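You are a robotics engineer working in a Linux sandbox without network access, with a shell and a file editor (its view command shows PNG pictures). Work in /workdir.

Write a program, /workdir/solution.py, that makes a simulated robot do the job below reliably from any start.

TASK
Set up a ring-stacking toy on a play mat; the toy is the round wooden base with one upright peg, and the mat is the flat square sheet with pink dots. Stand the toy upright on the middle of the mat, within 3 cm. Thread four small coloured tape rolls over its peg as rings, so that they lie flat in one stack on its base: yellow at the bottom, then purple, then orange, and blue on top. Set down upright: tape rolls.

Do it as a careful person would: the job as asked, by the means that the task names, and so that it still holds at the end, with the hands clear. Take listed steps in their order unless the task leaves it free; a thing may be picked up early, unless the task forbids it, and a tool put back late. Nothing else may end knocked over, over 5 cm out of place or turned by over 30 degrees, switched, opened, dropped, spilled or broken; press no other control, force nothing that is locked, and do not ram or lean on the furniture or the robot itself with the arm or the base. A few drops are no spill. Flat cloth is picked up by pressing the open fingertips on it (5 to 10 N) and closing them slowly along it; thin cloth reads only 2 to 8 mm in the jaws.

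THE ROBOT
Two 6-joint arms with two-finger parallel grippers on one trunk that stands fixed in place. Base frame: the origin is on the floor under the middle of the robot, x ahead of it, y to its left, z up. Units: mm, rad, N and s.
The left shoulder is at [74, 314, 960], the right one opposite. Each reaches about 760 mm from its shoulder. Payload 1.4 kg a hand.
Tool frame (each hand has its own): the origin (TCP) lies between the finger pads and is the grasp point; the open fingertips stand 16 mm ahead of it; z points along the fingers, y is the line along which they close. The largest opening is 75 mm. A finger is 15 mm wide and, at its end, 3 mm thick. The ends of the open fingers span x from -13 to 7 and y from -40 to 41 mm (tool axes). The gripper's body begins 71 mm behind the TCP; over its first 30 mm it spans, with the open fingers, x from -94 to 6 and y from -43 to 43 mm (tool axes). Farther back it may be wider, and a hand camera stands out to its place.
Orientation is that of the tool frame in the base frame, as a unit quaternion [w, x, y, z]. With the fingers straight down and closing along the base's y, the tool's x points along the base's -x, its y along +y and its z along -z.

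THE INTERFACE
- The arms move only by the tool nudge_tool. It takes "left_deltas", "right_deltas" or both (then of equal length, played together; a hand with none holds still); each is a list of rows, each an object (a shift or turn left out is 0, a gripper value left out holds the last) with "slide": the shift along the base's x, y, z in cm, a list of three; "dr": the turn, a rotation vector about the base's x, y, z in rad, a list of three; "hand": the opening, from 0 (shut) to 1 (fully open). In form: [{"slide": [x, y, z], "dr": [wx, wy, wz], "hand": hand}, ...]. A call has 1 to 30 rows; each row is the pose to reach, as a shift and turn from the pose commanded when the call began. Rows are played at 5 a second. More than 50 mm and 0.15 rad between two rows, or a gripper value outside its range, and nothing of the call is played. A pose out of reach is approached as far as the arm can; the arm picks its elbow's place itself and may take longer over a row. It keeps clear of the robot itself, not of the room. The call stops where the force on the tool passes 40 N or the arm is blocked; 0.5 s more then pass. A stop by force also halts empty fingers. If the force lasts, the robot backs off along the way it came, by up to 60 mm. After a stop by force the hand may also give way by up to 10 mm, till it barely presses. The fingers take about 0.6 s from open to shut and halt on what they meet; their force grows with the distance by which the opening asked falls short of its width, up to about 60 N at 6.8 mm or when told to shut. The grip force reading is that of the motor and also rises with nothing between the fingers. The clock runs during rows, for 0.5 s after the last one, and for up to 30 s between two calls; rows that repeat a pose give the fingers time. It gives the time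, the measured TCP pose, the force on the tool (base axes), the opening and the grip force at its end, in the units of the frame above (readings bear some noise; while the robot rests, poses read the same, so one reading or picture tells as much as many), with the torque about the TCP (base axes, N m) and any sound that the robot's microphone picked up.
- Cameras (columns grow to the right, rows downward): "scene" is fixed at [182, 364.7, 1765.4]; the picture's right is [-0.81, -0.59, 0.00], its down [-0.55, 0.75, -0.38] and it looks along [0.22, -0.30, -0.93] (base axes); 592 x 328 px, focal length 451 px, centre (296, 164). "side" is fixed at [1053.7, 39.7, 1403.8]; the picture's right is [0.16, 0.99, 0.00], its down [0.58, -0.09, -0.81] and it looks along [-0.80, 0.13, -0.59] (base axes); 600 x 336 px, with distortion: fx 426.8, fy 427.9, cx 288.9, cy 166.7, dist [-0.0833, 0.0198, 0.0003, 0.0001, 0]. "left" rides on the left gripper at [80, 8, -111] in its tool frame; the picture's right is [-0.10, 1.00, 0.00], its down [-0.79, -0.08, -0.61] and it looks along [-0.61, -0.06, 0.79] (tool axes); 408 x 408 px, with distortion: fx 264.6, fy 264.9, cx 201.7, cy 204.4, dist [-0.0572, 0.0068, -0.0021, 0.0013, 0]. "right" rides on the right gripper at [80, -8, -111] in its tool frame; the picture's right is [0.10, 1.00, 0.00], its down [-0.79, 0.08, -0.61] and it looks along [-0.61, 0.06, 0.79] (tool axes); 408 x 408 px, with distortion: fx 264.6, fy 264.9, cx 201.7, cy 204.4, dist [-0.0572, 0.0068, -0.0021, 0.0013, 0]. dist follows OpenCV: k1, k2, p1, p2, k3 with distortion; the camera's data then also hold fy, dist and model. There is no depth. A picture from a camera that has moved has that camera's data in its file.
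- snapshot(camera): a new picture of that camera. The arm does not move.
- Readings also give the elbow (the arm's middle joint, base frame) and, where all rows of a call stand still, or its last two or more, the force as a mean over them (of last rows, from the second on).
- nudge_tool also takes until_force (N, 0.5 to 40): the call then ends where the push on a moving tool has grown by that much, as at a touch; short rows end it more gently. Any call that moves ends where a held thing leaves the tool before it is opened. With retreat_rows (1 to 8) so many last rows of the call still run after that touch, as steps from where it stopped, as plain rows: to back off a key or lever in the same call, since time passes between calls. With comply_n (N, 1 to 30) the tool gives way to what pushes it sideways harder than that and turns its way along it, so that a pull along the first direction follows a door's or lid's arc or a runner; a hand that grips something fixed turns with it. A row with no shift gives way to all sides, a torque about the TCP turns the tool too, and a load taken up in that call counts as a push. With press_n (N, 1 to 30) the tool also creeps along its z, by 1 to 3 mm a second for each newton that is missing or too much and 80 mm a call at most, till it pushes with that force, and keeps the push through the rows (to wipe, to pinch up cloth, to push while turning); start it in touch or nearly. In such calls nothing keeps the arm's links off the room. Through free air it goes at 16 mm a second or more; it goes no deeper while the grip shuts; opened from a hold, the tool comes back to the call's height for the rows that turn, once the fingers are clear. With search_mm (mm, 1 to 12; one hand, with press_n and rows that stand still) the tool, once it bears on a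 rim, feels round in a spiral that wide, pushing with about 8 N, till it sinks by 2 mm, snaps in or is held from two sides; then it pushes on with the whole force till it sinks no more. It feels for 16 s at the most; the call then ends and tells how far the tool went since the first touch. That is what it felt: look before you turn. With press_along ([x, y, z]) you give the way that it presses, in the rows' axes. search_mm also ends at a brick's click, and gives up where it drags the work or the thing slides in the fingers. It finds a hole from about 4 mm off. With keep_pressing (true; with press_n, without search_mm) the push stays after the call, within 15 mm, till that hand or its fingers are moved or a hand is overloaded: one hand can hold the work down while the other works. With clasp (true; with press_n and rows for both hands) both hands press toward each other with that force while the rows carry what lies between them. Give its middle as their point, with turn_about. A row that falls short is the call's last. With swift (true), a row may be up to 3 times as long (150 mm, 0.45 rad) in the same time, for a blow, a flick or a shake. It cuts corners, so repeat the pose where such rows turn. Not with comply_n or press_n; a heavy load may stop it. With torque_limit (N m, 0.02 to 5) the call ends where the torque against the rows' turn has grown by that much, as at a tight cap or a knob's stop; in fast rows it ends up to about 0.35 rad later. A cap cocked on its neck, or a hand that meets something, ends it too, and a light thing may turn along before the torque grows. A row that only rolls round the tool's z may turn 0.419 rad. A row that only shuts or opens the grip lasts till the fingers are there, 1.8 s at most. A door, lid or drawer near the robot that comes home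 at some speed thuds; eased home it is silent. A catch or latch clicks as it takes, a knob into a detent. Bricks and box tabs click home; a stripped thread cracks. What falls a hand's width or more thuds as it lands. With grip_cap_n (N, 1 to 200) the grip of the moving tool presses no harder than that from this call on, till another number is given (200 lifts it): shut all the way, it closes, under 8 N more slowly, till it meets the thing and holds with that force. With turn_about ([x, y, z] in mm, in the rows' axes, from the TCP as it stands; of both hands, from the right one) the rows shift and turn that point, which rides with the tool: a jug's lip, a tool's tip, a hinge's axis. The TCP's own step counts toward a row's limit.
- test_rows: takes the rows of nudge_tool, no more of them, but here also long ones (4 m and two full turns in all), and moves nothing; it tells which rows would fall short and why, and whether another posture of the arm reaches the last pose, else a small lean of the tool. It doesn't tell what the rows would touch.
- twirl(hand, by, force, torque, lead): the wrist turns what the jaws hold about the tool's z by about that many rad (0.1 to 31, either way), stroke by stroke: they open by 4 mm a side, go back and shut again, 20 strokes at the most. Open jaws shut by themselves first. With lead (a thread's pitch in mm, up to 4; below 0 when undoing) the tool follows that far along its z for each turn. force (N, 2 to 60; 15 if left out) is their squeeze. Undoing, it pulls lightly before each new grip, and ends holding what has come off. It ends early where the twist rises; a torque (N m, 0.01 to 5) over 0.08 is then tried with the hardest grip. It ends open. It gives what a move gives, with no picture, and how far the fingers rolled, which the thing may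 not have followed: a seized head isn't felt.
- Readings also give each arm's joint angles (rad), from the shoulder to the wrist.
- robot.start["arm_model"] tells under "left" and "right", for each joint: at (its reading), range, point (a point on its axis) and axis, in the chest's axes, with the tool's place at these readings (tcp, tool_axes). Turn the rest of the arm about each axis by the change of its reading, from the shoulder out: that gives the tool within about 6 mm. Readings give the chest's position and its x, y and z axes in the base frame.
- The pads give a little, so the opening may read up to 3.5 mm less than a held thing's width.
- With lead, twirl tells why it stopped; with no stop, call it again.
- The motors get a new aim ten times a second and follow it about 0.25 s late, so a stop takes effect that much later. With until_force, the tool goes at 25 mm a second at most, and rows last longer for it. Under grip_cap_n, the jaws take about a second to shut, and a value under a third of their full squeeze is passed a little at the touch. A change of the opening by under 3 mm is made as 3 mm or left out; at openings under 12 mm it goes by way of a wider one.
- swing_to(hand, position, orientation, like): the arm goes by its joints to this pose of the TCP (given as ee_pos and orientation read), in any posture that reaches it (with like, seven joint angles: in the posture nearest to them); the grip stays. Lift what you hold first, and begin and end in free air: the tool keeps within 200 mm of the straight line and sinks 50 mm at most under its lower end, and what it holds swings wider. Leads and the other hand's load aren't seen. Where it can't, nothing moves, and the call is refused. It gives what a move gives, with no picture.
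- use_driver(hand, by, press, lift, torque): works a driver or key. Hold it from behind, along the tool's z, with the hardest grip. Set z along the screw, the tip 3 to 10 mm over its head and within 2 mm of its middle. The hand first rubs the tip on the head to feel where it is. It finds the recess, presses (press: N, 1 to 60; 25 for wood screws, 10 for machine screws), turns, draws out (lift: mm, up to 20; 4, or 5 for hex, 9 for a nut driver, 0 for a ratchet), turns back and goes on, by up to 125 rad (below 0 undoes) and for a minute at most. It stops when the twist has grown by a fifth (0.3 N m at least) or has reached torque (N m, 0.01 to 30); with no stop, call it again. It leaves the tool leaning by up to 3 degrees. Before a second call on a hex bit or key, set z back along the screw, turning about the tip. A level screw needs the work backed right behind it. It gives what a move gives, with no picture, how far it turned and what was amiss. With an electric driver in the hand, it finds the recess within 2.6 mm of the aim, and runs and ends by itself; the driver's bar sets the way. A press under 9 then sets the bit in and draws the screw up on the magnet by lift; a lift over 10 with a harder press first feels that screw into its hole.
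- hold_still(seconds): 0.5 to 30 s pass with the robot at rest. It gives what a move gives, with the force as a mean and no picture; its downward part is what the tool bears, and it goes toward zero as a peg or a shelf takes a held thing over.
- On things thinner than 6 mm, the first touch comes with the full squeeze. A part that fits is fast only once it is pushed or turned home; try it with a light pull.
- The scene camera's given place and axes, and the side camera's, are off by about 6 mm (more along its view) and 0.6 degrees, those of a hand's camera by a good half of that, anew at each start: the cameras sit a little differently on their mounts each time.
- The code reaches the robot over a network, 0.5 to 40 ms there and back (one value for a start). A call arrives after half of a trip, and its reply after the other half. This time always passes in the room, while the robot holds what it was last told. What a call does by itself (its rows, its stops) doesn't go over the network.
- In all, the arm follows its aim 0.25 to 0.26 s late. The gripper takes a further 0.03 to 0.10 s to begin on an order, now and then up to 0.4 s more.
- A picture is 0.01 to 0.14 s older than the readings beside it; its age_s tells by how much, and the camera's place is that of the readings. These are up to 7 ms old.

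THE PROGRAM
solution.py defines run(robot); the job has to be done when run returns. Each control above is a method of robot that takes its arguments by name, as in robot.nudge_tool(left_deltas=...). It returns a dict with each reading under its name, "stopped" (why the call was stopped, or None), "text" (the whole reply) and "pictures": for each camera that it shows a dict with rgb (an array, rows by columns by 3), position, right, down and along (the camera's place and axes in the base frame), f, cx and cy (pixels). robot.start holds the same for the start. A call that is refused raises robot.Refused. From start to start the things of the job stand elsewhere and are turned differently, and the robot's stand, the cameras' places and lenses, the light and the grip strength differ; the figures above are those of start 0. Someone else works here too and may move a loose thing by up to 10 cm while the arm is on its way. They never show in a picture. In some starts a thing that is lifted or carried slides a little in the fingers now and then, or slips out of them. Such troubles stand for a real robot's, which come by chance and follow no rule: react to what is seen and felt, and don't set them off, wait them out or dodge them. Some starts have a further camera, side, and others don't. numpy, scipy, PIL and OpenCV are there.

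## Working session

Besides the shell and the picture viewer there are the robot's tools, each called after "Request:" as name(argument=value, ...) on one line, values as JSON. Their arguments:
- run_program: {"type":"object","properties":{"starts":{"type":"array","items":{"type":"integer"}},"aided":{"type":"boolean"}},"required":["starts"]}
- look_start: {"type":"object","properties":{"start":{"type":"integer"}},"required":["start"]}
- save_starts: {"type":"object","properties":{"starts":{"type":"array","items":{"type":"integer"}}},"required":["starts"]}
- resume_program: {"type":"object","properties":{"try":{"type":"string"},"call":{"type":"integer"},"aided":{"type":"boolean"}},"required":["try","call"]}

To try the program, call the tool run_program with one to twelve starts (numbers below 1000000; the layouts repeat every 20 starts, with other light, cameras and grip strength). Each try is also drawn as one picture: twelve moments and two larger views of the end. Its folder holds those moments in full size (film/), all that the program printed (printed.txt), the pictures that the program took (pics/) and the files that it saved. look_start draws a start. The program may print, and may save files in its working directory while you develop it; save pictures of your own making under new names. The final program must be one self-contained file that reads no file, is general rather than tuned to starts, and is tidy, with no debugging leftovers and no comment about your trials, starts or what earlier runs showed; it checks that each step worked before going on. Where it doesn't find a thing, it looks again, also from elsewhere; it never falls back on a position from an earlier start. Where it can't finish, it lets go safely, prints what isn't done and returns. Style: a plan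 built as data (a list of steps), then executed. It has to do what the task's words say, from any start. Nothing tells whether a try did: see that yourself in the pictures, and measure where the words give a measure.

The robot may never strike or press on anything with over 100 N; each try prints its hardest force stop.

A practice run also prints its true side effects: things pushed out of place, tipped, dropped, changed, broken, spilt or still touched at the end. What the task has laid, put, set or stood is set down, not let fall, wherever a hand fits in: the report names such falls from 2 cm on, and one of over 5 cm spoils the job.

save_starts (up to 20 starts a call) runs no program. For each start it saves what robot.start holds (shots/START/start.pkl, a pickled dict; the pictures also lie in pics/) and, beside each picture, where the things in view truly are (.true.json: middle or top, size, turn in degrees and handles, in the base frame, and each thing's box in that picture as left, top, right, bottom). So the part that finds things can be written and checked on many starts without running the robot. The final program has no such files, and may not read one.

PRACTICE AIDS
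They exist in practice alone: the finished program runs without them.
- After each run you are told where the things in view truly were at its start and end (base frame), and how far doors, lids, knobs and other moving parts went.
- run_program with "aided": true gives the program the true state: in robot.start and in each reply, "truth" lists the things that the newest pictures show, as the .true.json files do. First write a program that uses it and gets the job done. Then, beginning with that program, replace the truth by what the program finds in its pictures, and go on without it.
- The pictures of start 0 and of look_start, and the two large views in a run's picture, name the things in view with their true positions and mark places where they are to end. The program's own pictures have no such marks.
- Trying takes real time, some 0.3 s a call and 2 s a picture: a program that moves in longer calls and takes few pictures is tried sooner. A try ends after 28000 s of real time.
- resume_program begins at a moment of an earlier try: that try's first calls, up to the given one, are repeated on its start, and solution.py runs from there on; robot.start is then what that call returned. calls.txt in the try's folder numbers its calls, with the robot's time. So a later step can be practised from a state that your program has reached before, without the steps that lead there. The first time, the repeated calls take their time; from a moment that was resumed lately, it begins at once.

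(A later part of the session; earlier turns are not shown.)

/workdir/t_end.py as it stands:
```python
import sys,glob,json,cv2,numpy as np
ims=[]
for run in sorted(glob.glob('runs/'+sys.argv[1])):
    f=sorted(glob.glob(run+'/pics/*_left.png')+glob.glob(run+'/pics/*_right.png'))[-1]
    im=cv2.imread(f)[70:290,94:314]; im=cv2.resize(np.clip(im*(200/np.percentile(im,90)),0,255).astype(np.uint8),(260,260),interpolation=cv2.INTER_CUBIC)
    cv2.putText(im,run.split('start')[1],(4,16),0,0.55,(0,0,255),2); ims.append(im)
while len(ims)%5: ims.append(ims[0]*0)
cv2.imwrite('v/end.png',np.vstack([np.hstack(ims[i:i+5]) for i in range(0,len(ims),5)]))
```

View /workdir/v/end.png

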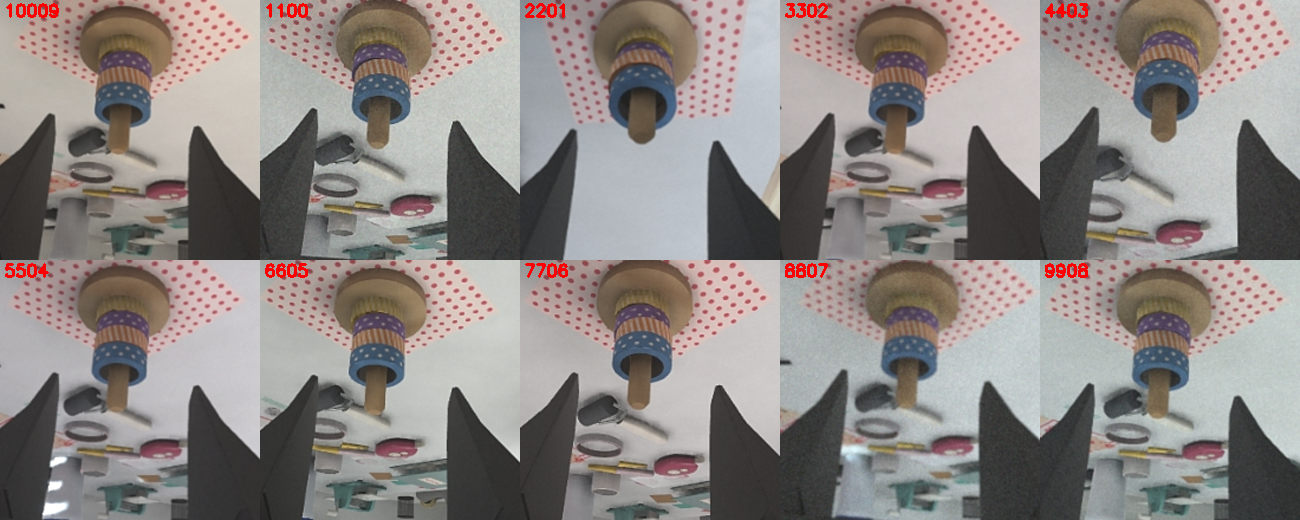

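Request:
run_program(starts=[11110,12211,13312,14413,15514,16615,17716,18817,19918,20019])

```text
start 11110: the program ran to its end; ended at 210 s after 120 calls; force stops 0; side effects: none; picture: runs/013_start11110/film.png
truly, at the start (base frame, mm): tape roll stand middle [506.0, -56.0, 802.0], turned -50.0 degrees; dotted paper sheet middle [357.0, -286.0, 750.0], its own corners [[350.0, -179.0, 750.0], [250.0, -294.0, 750.0], [365.0, -394.0, 750.0], [464.0, -279.0, 750.0]], 100% lying open; washi tape roll middle [390.0, -102.0, 757.0], turned -78.0 degrees; peg of the tape roll stand top [506.0, -56.0, 762.0], turned -50.0 degrees; washi tape roll middle [202.0, -446.0, 757.0], turned -76.0 degrees; washi tape roll middle [151.0, -566.0, 757.0], turned -117.0 degrees; washi tape roll middle [257.0, -525.0, 757.0], turned -160.0 degrees; journal pen middle [342.0, -524.0, 756.0], turned -43.0 degrees; brayer drum middle [537.0, -346.0, 763.0], turned to -0.0 degrees (shut 0.0, open 360.0); pen cap middle [304.0, -567.0, 756.0], turned -43.0 degrees; tweezer leg middle [466.0, -489.0, 754.0], turned to -0.0 degrees (shut 0.0, open 3.0); tweezers middle [468.0, -499.0, 750.0], turned -91.0 degrees; brayer roller middle [587.0, -297.0, 758.0], turned -135.0 degrees; leaf-shaped ink pad lid middle [445.0, -583.0, 763.0], turned -162.0 degrees; album ring middle [324.0, -632.0, 752.0], turned -135.0 degrees; leaf-shaped ink pad middle [445.0, -583.0, 757.0], turned -162.0 degrees
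truly, at the end (base frame, mm): tape roll stand middle [357.0, -286.0, 802.0], turned -76.0 degrees; dotted paper sheet middle [357.0, -286.0, 750.0], its own corners [[349.0, -179.0, 750.0], [250.0, -294.0, 750.0], [365.0, -394.0, 750.0], [464.0, -279.0, 750.0]], 100% lying open; washi tape roll middle [359.0, -287.0, 769.0], turned -95.0 degrees; peg of the tape roll stand top [357.0, -286.0, 762.0], turned -76.0 degrees; washi tape roll middle [359.0, -285.0, 784.0], turned -35.0 degrees; washi tape roll middle [358.0, -285.0, 799.0], turned -40.0 degrees; washi tape roll middle [360.0, -285.0, 814.0], turned -104.0 degrees; pen cap middle [304.0, -567.0, 756.0], turned -43.0 degrees; journal pen middle [342.0, -524.0, 756.0], turned -43.0 degrees; album ring middle [324.0, -632.0, 752.0], turned -135.0 degrees; album ring half middle [304.0, -653.0, 752.0], turned to 0.0 degrees (shut 0.0, open 100.0); leaf-shaped ink pad lid middle [445.0, -583.0, 763.0], turned -162.0 degrees; tweezer leg middle [466.0, -489.0, 754.0], turned to -0.0 degrees (shut 0.0, open 3.0); leaf-shaped ink pad middle [445.0, -583.0, 757.0], turned -162.0 degrees; tweezers middle [468.0, -499.0, 750.0], turned -91.0 degrees; metal charm middle [468.0, -561.0, 752.0], turned -139.0 degrees
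truly, parts that move: brayer drum turns from 0 (shut) to 360 (open) degrees: -0 at the start, -0 to -0 on the way, -0 at the end; tweezer leg turns from 0 (shut) to 3 (open) degrees: -0 at the start, -0 to -0 on the way, -0 at the end; tape runner roller turns from 0 (shut) to 360 (open) degrees: -0 at the start, -0 to -0 on the way, -0 at the end; album ring half turns from 0 (shut) to 100 (open) degrees: 0 at the start, 0 to 0 on the way, 0 at the end
Done.

start 12211: the program ran to its end; ended at 244 s after 125 calls; force stops 0; side effects: none; picture: runs/013_start12211/film.png
truly, at the start (base frame, mm): tape roll stand middle [441.0, 358.0, 802.0], turned 177.0 degrees; dotted paper sheet middle [405.0, 50.0, 750.0], its own corners [[324.0, 120.0, 750.0], [334.0, -31.0, 750.0], [486.0, -21.0, 750.0], [476.0, 131.0, 750.0]], 100% lying open; washi tape roll middle [312.0, 201.0, 757.0], turned -42.0 degrees; peg of the tape roll stand top [441.0, 358.0, 762.0], turned 177.0 degrees; washi tape roll middle [388.0, -126.0, 757.0], turned 31.0 degrees; washi tape roll middle [428.0, -268.0, 757.0], turned 84.0 degrees; washi tape roll middle [507.0, -165.0, 757.0], turned -154.0 degrees; journal pen middle [562.0, -129.0, 756.0], turned 2.0 degrees; pen cap middle [566.0, -186.0, 756.0], turned 2.0 degrees; brayer drum middle [575.0, 135.0, 763.0], turned to -0.0 degrees (shut 0.0, open 360.0); tweezer leg middle [626.0, -17.0, 754.0], turned to -0.0 degrees (shut 0.0, open 3.0); tweezers middle [634.0, -22.0, 750.0], turned -47.0 degrees
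truly, at the end (base frame, mm): tape roll stand middle [407.0, 51.0, 802.0], turned 132.0 degrees; dotted paper sheet middle [405.0, 50.0, 750.0], its own corners [[324.0, 120.0, 750.0], [335.0, -31.0, 750.0], [486.0, -21.0, 750.0], [475.0, 131.0, 750.0]], 100% lying open; washi tape roll middle [409.0, 52.0, 770.0], turned 12.0 degrees; peg of the tape roll stand top [407.0, 51.0, 762.0], turned 132.0 degrees; washi tape roll middle [407.0, 53.0, 785.0], turned 48.0 degrees; washi tape roll middle [406.0, 53.0, 800.0], turned 126.0 degrees; washi tape roll middle [406.0, 53.0, 815.0], turned -125.0 degrees; journal card middle [592.0, -487.0, 750.0], turned -102.0 degrees; journal card middle [585.0, -390.0, 750.0], turned -88.0 degrees
truly, parts that move: brayer drum turns from 0 (shut) to 360 (open) degrees: -0 at the start, -0 to -0 on the way, -0 at the end; tweezer leg turns from 0 (shut) to 3 (open) degrees: -0 at the start, -0 to -0 on the way, -0 at the end; tape runner roller turns from 0 (shut) to 360 (open) degrees: -0 at the start, -0 to -0 on the way, -0 at the end; album ring half turns from 0 (shut) to 100 (open) degrees: 0 at the start, 0 to 0 on the way, 0 at the end
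Done.

start 13312: the program ran to its end; ended at 239 s after 125 calls; force stops 0; side effects: none; picture: runs/013_start13312/film.png
truly, at the start (base frame, mm): tape roll stand middle [472.0, 236.0, 802.0], turned -171.0 degrees; dotted paper sheet middle [455.0, 50.0, 750.0], its own corners [[374.0, 120.0, 750.0], [384.0, -31.0, 750.0], [536.0, -21.0, 750.0], [526.0, 131.0, 750.0]], 100% lying open; washi tape roll middle [343.0, 200.0, 757.0], turned 33.0 degrees; peg of the tape roll stand top [472.0, 236.0, 762.0], turned -171.0 degrees; washi tape roll middle [363.0, -166.0, 757.0], turned 69.0 degrees; washi tape roll middle [443.0, -181.0, 757.0], turned 24.0 degrees; washi tape roll middle [486.0, -94.0, 757.0], turned 19.0 degrees; journal pen middle [612.0, -129.0, 756.0], turned 2.0 degrees
truly, at the end (base frame, mm): tape roll stand middle [454.0, 51.0, 802.0], turned 165.0 degrees; dotted paper sheet middle [455.0, 50.0, 750.0], its own corners [[374.0, 120.0, 750.0], [385.0, -31.0, 750.0], [537.0, -20.0, 750.0], [526.0, 131.0, 750.0]], 100% lying open; washi tape roll middle [457.0, 51.0, 770.0], turned -62.0 degrees; peg of the tape roll stand top [454.0, 51.0, 762.0], turned 165.0 degrees; washi tape roll middle [456.0, 52.0, 785.0], turned 93.0 degrees; washi tape roll middle [454.0, 51.0, 800.0], turned 49.0 degrees; washi tape roll middle [455.0, 53.0, 815.0], turned 35.0 degrees
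truly, parts that move: brayer drum turns from 0 (shut) to 360 (open) degrees: -0 at the start, -0 to -0 on the way, -0 at the end; tweezer leg turns from 0 (shut) to 3 (open) degrees: -0 at the start, -0 to -0 on the way, -0 at the end; tape runner roller turns from 0 (shut) to 360 (open) degrees: -0 at the start, -0 to -0 on the way, -0 at the end; album ring half turns from 0 (shut) to 100 (open) degrees: 0 at the start, 0 to 0 on the way, 0 at the end
Done.

start 14413: the program ran to its end; ended at 244 s after 134 calls; force stops 0; side effects: none; picture: runs/013_start14413/film.png
truly, at the start (base frame, mm): tape roll stand middle [483.0, 320.0, 802.0], turned 20.0 degrees; dotted paper sheet middle [455.0, 100.0, 750.0], its own corners [[374.0, 171.0, 750.0], [384.0, 19.0, 750.0], [536.0, 29.0, 750.0], [526.0, 181.0, 750.0]], 100% lying open; washi tape roll middle [372.0, 330.0, 757.0], turned -11.0 degrees; peg of the tape roll stand top [483.0, 320.0, 762.0], turned 20.0 degrees; washi tape roll middle [342.0, -23.0, 757.0], turned 62.0 degrees; washi tape roll middle [508.0, -160.0, 757.0], turned 93.0 degrees; washi tape roll middle [527.0, -72.0, 757.0], turned 47.0 degrees; brayer roller middle [625.0, 255.0, 758.0], turned -90.0 degrees; brayer drum middle [625.0, 185.0, 763.0], turned to -0.0 degrees (shut 0.0, open 360.0); journal pen middle [612.0, -79.0, 756.0], turned 2.0 degrees; pen cap middle [616.0, -136.0, 756.0], turned 2.0 degrees
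truly, at the end (base frame, mm): tape roll stand middle [456.0, 104.0, 802.0], turned -11.0 degrees; dotted paper sheet middle [455.0, 101.0, 750.0], its own corners [[374.0, 171.0, 750.0], [384.0, 20.0, 750.0], [536.0, 30.0, 750.0], [526.0, 181.0, 750.0]], 100% lying open; washi tape roll middle [456.0, 109.0, 769.0], turned -103.0 degrees; peg of the tape roll stand top [456.0, 104.0, 762.0], turned -11.0 degrees; washi tape roll middle [454.0, 105.0, 784.0], turned 88.0 degrees; washi tape roll middle [454.0, 103.0, 799.0], turned 121.0 degrees; washi tape roll middle [454.0, 104.0, 814.0], turned 68.0 degrees
truly, parts that move: brayer drum turns from 0 (shut) to 360 (open) degrees: -0 at the start, -0 to -0 on the way, -0 at the end; tweezer leg turns from 0 (shut) to 3 (open) degrees: -0 at the start, -0 to -0 on the way, -0 at the end; tape runner roller turns from 0 (shut) to 360 (open) degrees: -0 at the start, -0 to -0 on the way, -0 at the end; album ring half turns from 0 (shut) to 100 (open) degrees: 0 at the start, 0 to 0 on the way, 0 at the end
Done.

start 15514: the program ran to its end; ended at 244 s after 126 calls; force stops 0; side effects: none; picture: runs/013_start15514/film.png
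truly, at the start (base frame, mm): tape roll stand middle [532.0, 249.0, 802.0], turned -172.0 degrees; dotted paper sheet middle [505.0, 50.0, 750.0], its own corners [[424.0, 120.0, 750.0], [434.0, -31.0, 750.0], [586.0, -21.0, 750.0], [576.0, 131.0, 750.0]], 100% lying open; washi tape roll middle [384.0, 109.0, 757.0], turned -86.0 degrees; peg of the tape roll stand top [532.0, 249.0, 762.0], turned -172.0 degrees; washi tape roll middle [399.0, -155.0, 757.0], turned -155.0 degrees; washi tape roll middle [533.0, -181.0, 757.0], turned 129.0 degrees; washi tape roll middle [557.0, -66.0, 757.0], turned 51.0 degrees
truly, at the end (base frame, mm): tape roll stand middle [506.0, 52.0, 802.0], turned 159.0 degrees; dotted paper sheet middle [506.0, 49.0, 750.0], its own corners [[425.0, 119.0, 750.0], [435.0, -32.0, 750.0], [587.0, -22.0, 750.0], [577.0, 130.0, 750.0]], 100% lying open; washi tape roll middle [505.0, 54.0, 770.0], turned -84.0 degrees; peg of the tape roll stand top [506.0, 52.0, 762.0], turned 159.0 degrees; washi tape roll middle [506.0, 54.0, 785.0], turned -131.0 degrees; washi tape roll middle [509.0, 53.0, 800.0], turned 154.0 degrees; washi tape roll middle [509.0, 55.0, 815.0], turned 66.0 degrees
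truly, parts that move: brayer drum turns from 0 (shut) to 360 (open) degrees: -0 at the start, -0 to -0 on the way, -0 at the end; tweezer leg turns from 0 (shut) to 3 (open) degrees: -0 at the start, -0 to -0 on the way, -0 at the end; tape runner roller turns from 0 (shut) to 360 (open) degrees: -0 at the start, -0 to -0 on the way, -0 at the end; album ring half turns from 0 (shut) to 100 (open) degrees: 0 at the start, 0 to 0 on the way, 0 at the end
Done.

start 16615: the program ran to its end; ended at 250 s after 135 calls; force stops 0; side effects: none; picture: runs/013_start16615/film.png
truly, at the start (base frame, mm): tape roll stand middle [421.0, 238.0, 802.0], turned 46.0 degrees; dotted paper sheet middle [455.0, 0.0, 750.0], its own corners [[374.0, 70.0, 750.0], [384.0, -81.0, 750.0], [536.0, -71.0, 750.0], [526.0, 81.0, 750.0]], 100% lying open; washi tape roll middle [337.0, 87.0, 757.0], turned 69.0 degrees; peg of the tape roll stand top [421.0, 238.0, 762.0], turned 46.0 degrees; washi tape roll middle [338.0, -139.0, 757.0], turned 123.0 degrees; washi tape roll middle [422.0, -305.0, 757.0], turned -92.0 degrees; washi tape roll middle [481.0, -114.0, 757.0], turned -106.0 degrees; brayer roller middle [625.0, 155.0, 758.0], turned -90.0 degrees; brayer drum middle [625.0, 85.0, 763.0], turned to -0.0 degrees (shut 0.0, open 360.0); journal pen middle [612.0, -179.0, 756.0], turned 2.0 degrees
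truly, at the end (base frame, mm): tape roll stand middle [453.0, 0.0, 802.0], turned 18.0 degrees; dotted paper sheet middle [456.0, -1.0, 750.0], its own corners [[375.0, 69.0, 750.0], [385.0, -82.0, 750.0], [537.0, -72.0, 750.0], [526.0, 80.0, 750.0]], 100% lying open; washi tape roll middle [452.0, 0.0, 770.0], turned 70.0 degrees; peg of the tape roll stand top [453.0, 0.0, 762.0], turned 18.0 degrees; washi tape roll middle [454.0, 1.0, 785.0], turned 150.0 degrees; washi tape roll middle [454.0, 1.0, 800.0], turned -52.0 degrees; washi tape roll middle [454.0, 1.0, 815.0], turned -92.0 degrees
truly, parts that move: brayer drum turns from 0 (shut) to 360 (open) degrees: -0 at the start, -0 to -0 on the way, -0 at the end; tweezer leg turns from 0 (shut) to 3 (open) degrees: -0 at the start, -0 to -0 on the way, -0 at the end; tape runner roller turns from 0 (shut) to 360 (open) degrees: -0 at the start, -0 to -0 on the way, -0 at the end; album ring half turns from 0 (shut) to 100 (open) degrees: 0 at the start, 0 to 0 on the way, 0 at the end
Done.

start 17716: the program ran to its end; ended at 251 s after 131 calls; force stops 0; side effects: none; picture: runs/013_start17716/film.png
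truly, at the start (base frame, mm): tape roll stand middle [439.0, 138.0, 802.0], turned 101.0 degrees; dotted paper sheet middle [405.0, 0.0, 750.0], its own corners [[324.0, 70.0, 750.0], [334.0, -81.0, 750.0], [486.0, -71.0, 750.0], [476.0, 81.0, 750.0]], 100% lying open; washi tape roll middle [279.0, 60.0, 757.0], turned -73.0 degrees; peg of the tape roll stand top [439.0, 138.0, 762.0], turned 101.0 degrees; washi tape roll middle [302.0, -184.0, 757.0], turned 26.0 degrees; washi tape roll middle [402.0, -341.0, 757.0], turned -50.0 degrees; washi tape roll middle [438.0, -202.0, 757.0], turned 2.0 degrees; journal pen middle [562.0, -179.0, 756.0], turned 2.0 degrees; pen cap middle [566.0, -236.0, 756.0], turned 2.0 degrees; album ring middle [626.0, -268.0, 752.0], turned -90.0 degrees; tweezer leg middle [626.0, -67.0, 754.0], turned to -0.0 degrees (shut 0.0, open 3.0); tweezers middle [634.0, -72.0, 750.0], turned -47.0 degrees; tape runner middle [628.0, 328.0, 761.0], turned -93.0 degrees; album ring half middle [627.0, -298.0, 752.0], turned to 0.0 degrees (shut 0.0, open 100.0)
truly, at the end (base frame, mm): tape roll stand middle [404.0, 2.0, 802.0], turned 82.0 degrees; dotted paper sheet middle [405.0, 0.0, 750.0], its own corners [[324.0, 70.0, 750.0], [335.0, -82.0, 750.0], [486.0, -71.0, 750.0], [475.0, 81.0, 750.0]], 100% lying open; washi tape roll middle [405.0, 5.0, 770.0], turned -66.0 degrees; peg of the tape roll stand top [404.0, 2.0, 762.0], turned 82.0 degrees; washi tape roll middle [403.0, 3.0, 785.0], turned 56.0 degrees; washi tape roll middle [407.0, 6.0, 800.0], turned -2.0 degrees; washi tape roll middle [406.0, 5.0, 815.0], turned 30.0 degrees; journal card middle [585.0, -440.0, 750.0], turned -88.0 degrees; journal card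 middle [592.0, -537.0, 750.0], turned -102.0 degrees
truly, parts that move: tweezer leg turns from 0 (shut) to 3 (open) degrees: -0 at the start, -0 to -0 on the way, -0 at the end; album ring half turns from 0 (shut) to 100 (open) degrees: 0 at the start, 0 to 0 on the way, 0 at the end; brayer drum turns from 0 (shut) to 360 (open) degrees: -0 at the start, -0 to -0 on the way, -0 at the end; tape runner roller turns from 0 (shut) to 360 (open) degrees: -0 at the start, -0 to -0 on the way, -0 at the end
Done.

start 18817: the program ran to its end; ended at 245 s after 132 calls; force stops 0; side effects: none; picture: runs/013_start18817/film.png
truly, at the start (base frame, mm): tape roll stand middle [397.0, 374.0, 802.0], turned -47.0 degrees; dotted paper sheet middle [455.0, 100.0, 750.0], its own corners [[374.0, 170.0, 750.0], [384.0, 19.0, 750.0], [536.0, 29.0, 750.0], [526.0, 181.0, 750.0]], 100% lying open; washi tape roll middle [377.0, 234.0, 757.0], turned -89.0 degrees; peg of the tape roll stand top [397.0, 374.0, 762.0], turned -47.0 degrees; washi tape roll middle [378.0, -63.0, 757.0], turned 140.0 degrees; washi tape roll middle [482.0, -152.0, 757.0], turned 34.0 degrees; washi tape roll middle [524.0, -19.0, 757.0], turned -177.0 degrees; brayer roller middle [625.0, 255.0, 758.0], turned -90.0 degrees; brayer drum middle [625.0, 185.0, 763.0], turned to -0.0 degrees (shut 0.0, open 360.0); journal pen middle [612.0, -79.0, 756.0], turned 2.0 degrees; pen cap middle [616.0, -136.0, 756.0], turned 2.0 degrees
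truly, at the end (base frame, mm): tape roll stand middle [454.0, 102.0, 802.0], turned -85.0 degrees; dotted paper sheet middle [454.0, 100.0, 750.0], its own corners [[373.0, 171.0, 750.0], [384.0, 19.0, 750.0], [536.0, 30.0, 750.0], [525.0, 181.0, 750.0]], 100% lying open; washi tape roll middle [452.0, 99.0, 770.0], turned -24.0 degrees; peg of the tape roll stand top [454.0, 102.0, 762.0], turned -85.0 degrees; washi tape roll middle [453.0, 103.0, 785.0], turned 162.0 degrees; washi tape roll middle [454.0, 102.0, 800.0], turned 60.0 degrees; washi tape roll middle [453.0, 101.0, 815.0], turned -163.0 degrees
truly, parts that move: brayer drum turns from 0 (shut) to 360 (open) degrees: -0 at the start, -0 to -0 on the way, -0 at the end; album ring half turns from 0 (shut) to 100 (open) degrees: 0 at the start, 0 to 0 on the way, 0 at the end; tweezer leg turns from 0 (shut) to 3 (open) degrees: -0 at the start, -0 to -0 on the way, -0 at the end; tape runner roller turns from 0 (shut) to 360 (open) degrees: -0 at the start, -0 to -0 on the way, -0 at the end
Done.

start 19918: the program ran to its end; ended at 247 s after 128 calls; force stops 0; side effects: none; picture: runs/013_start19918/film.png
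truly, at the start (base frame, mm): tape roll stand middle [461.0, 174.0, 802.0], turned 98.0 degrees; dotted paper sheet middle [405.0, 0.0, 750.0], its own corners [[324.0, 70.0, 750.0], [334.0, -81.0, 750.0], [486.0, -71.0, 750.0], [476.0, 81.0, 750.0]], 100% lying open; washi tape roll middle [308.0, 154.0, 757.0], turned -173.0 degrees; peg of the tape roll stand top [461.0, 174.0, 762.0], turned 98.0 degrees; washi tape roll middle [300.0, -199.0, 757.0], turned -125.0 degrees; washi tape roll middle [408.0, -269.0, 757.0], turned -23.0 degrees; washi tape roll middle [464.0, -153.0, 757.0], turned -162.0 degrees; journal pen middle [562.0, -179.0, 756.0], turned 2.0 degrees; pen cap middle [566.0, -236.0, 756.0], turned 2.0 degrees; brayer drum middle [575.0, 85.0, 763.0], turned to -0.0 degrees (shut 0.0, open 360.0)
truly, at the end (base frame, mm): tape roll stand middle [409.0, 3.0, 802.0], turned 75.0 degrees; dotted paper sheet middle [405.0, 0.0, 750.0], its own corners [[324.0, 71.0, 750.0], [334.0, -81.0, 750.0], [486.0, -70.0, 750.0], [475.0, 81.0, 750.0]], 100% lying open; washi tape roll middle [411.0, 1.0, 770.0], turned 96.0 degrees; peg of the tape roll stand top [409.0, 3.0, 762.0], turned 75.0 degrees; washi tape roll middle [412.0, 5.0, 785.0], turned -101.0 degrees; washi tape roll middle [411.0, 3.0, 800.0], turned 14.0 degrees; washi tape roll middle [409.0, 3.0, 815.0], turned -140.0 degrees; journal card middle [585.0, -440.0, 750.0], turned -88.0 degrees; journal card middle [592.0, -537.0, 750.0], turned -102.0 degrees
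truly, parts that move: brayer drum turns from 0 (shut) to 360 (open) degrees: -0 at the start, -0 to -0 on the way, -0 at the end; tweezer leg turns from 0 (shut) to 3 (open) degrees: -0 at the start, -0 to -0 on the way, -0 at the end; album ring half turns from 0 (shut) to 100 (open) degrees: 0 at the start, 0 to 0 on the way, 0 at the end; tape runner roller turns from 0 (shut) to 360 (open) degrees: -0 at the start, -0 to -0 on the way, -0 at the end
Done.

start 20019: the program ran to its end; ended at 243 s after 128 calls; force stops 0; side effects: none; picture: runs/013_start20019/film.png
truly, at the start (base frame, mm): tape roll stand middle [410.0, 320.0, 802.0], turned 117.0 degrees; dotted paper sheet middle [405.0, 50.0, 750.0], its own corners [[324.0, 120.0, 750.0], [334.0, -31.0, 750.0], [486.0, -21.0, 750.0], [476.0, 131.0, 750.0]], 100% lying open; washi tape roll middle [387.0, 179.0, 757.0], turned 13.0 degrees; peg of the tape roll stand top [410.0, 320.0, 762.0], turned 117.0 degrees; washi tape roll middle [385.0, -99.0, 757.0], turned -92.0 degrees; washi tape roll middle [405.0, -254.0, 757.0], turned 174.0 degrees; washi tape roll middle [456.0, -119.0, 757.0], turned 178.0 degrees; journal pen middle [562.0, -129.0, 756.0], turned 2.0 degrees; pen cap middle [566.0, -186.0, 756.0], turned 2.0 degrees; tweezer leg middle [626.0, -17.0, 754.0], turned to -0.0 degrees (shut 0.0, open 3.0); tweezers middle [634.0, -22.0, 750.0], turned -47.0 degrees; brayer drum middle [575.0, 135.0, 763.0], turned to -0.0 degrees (shut 0.0, open 360.0)
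truly, at the end (base frame, mm): tape roll stand middle [405.0, 52.0, 802.0], turned 89.0 degrees; dotted paper sheet middle [405.0, 50.0, 750.0], its own corners [[324.0, 121.0, 750.0], [334.0, -31.0, 750.0], [486.0, -20.0, 750.0], [475.0, 131.0, 750.0]], 100% lying open; washi tape roll middle [407.0, 55.0, 770.0], turned 70.0 degrees; peg of the tape roll stand top [405.0, 52.0, 762.0], turned 89.0 degrees; washi tape roll middle [402.0, 52.0, 785.0], turned -77.0 degrees; washi tape roll middle [404.0, 54.0, 800.0], turned -143.0 degrees; washi tape roll middle [404.0, 53.0, 815.0], turned -161.0 degrees; journal card middle [592.0, -487.0, 750.0], turned -102.0 degrees; journal card middle [585.0, -390.0, 750.0], turned -88.0 degrees
truly, parts that move: tweezer leg turns from 0 (shut) to 3 (open) degrees: -0 at the start, -0 to -0 on the way, -0 at the end; brayer drum turns from 0 (shut) to 360 (open) degrees: -0 at the start, -0 to -0 on the way, -0 at the end; tape runner roller turns from 0 (shut) to 360 (open) degrees: -0 at the start, -0 to -0 on the way, -0 at the end; album ring half turns from 0 (shut) to 100 (open) degrees: 0 at the start, 0 to 0 on the way, 0 at the end
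Done.
```

```bash
cd /workdir && python3 t_end.py '013*' && md5sum solution.py final_v1.py && cat runs/012*/printed.txt runs/013*/printed.txt | sort | uniq -c && grep -c 'development only\|truth\|pickle' solution.py
```

```text
0cfbb4f8267d2b450470bf8afa3eccf2  solution.py
0cfbb4f8267d2b450470bf8afa3eccf2  final_v1.py
     20 Done.
0
```

View /workdir/v/end.png

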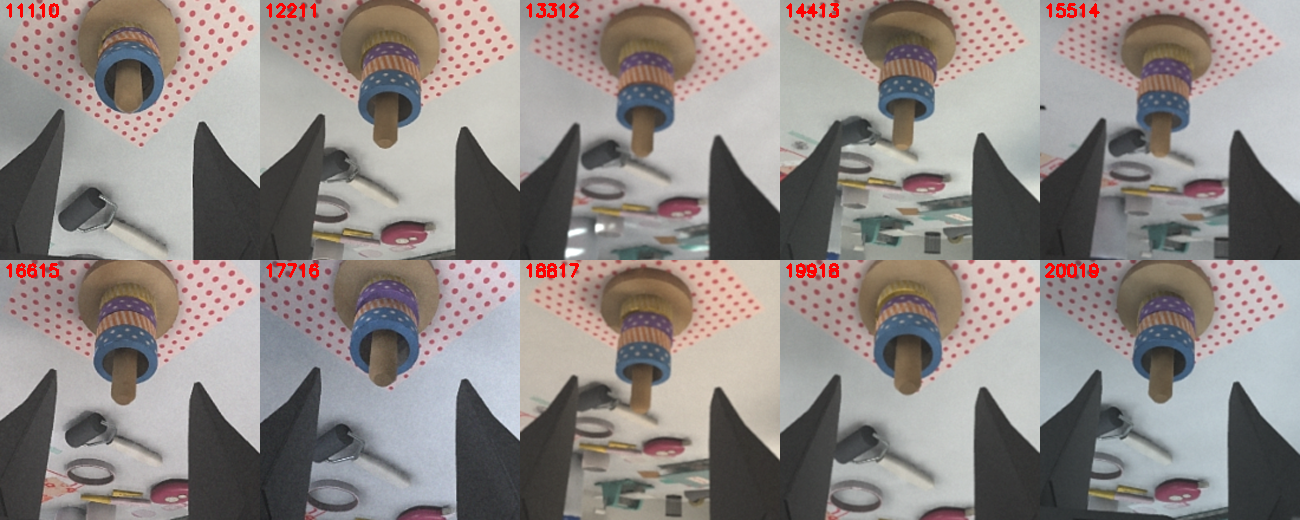

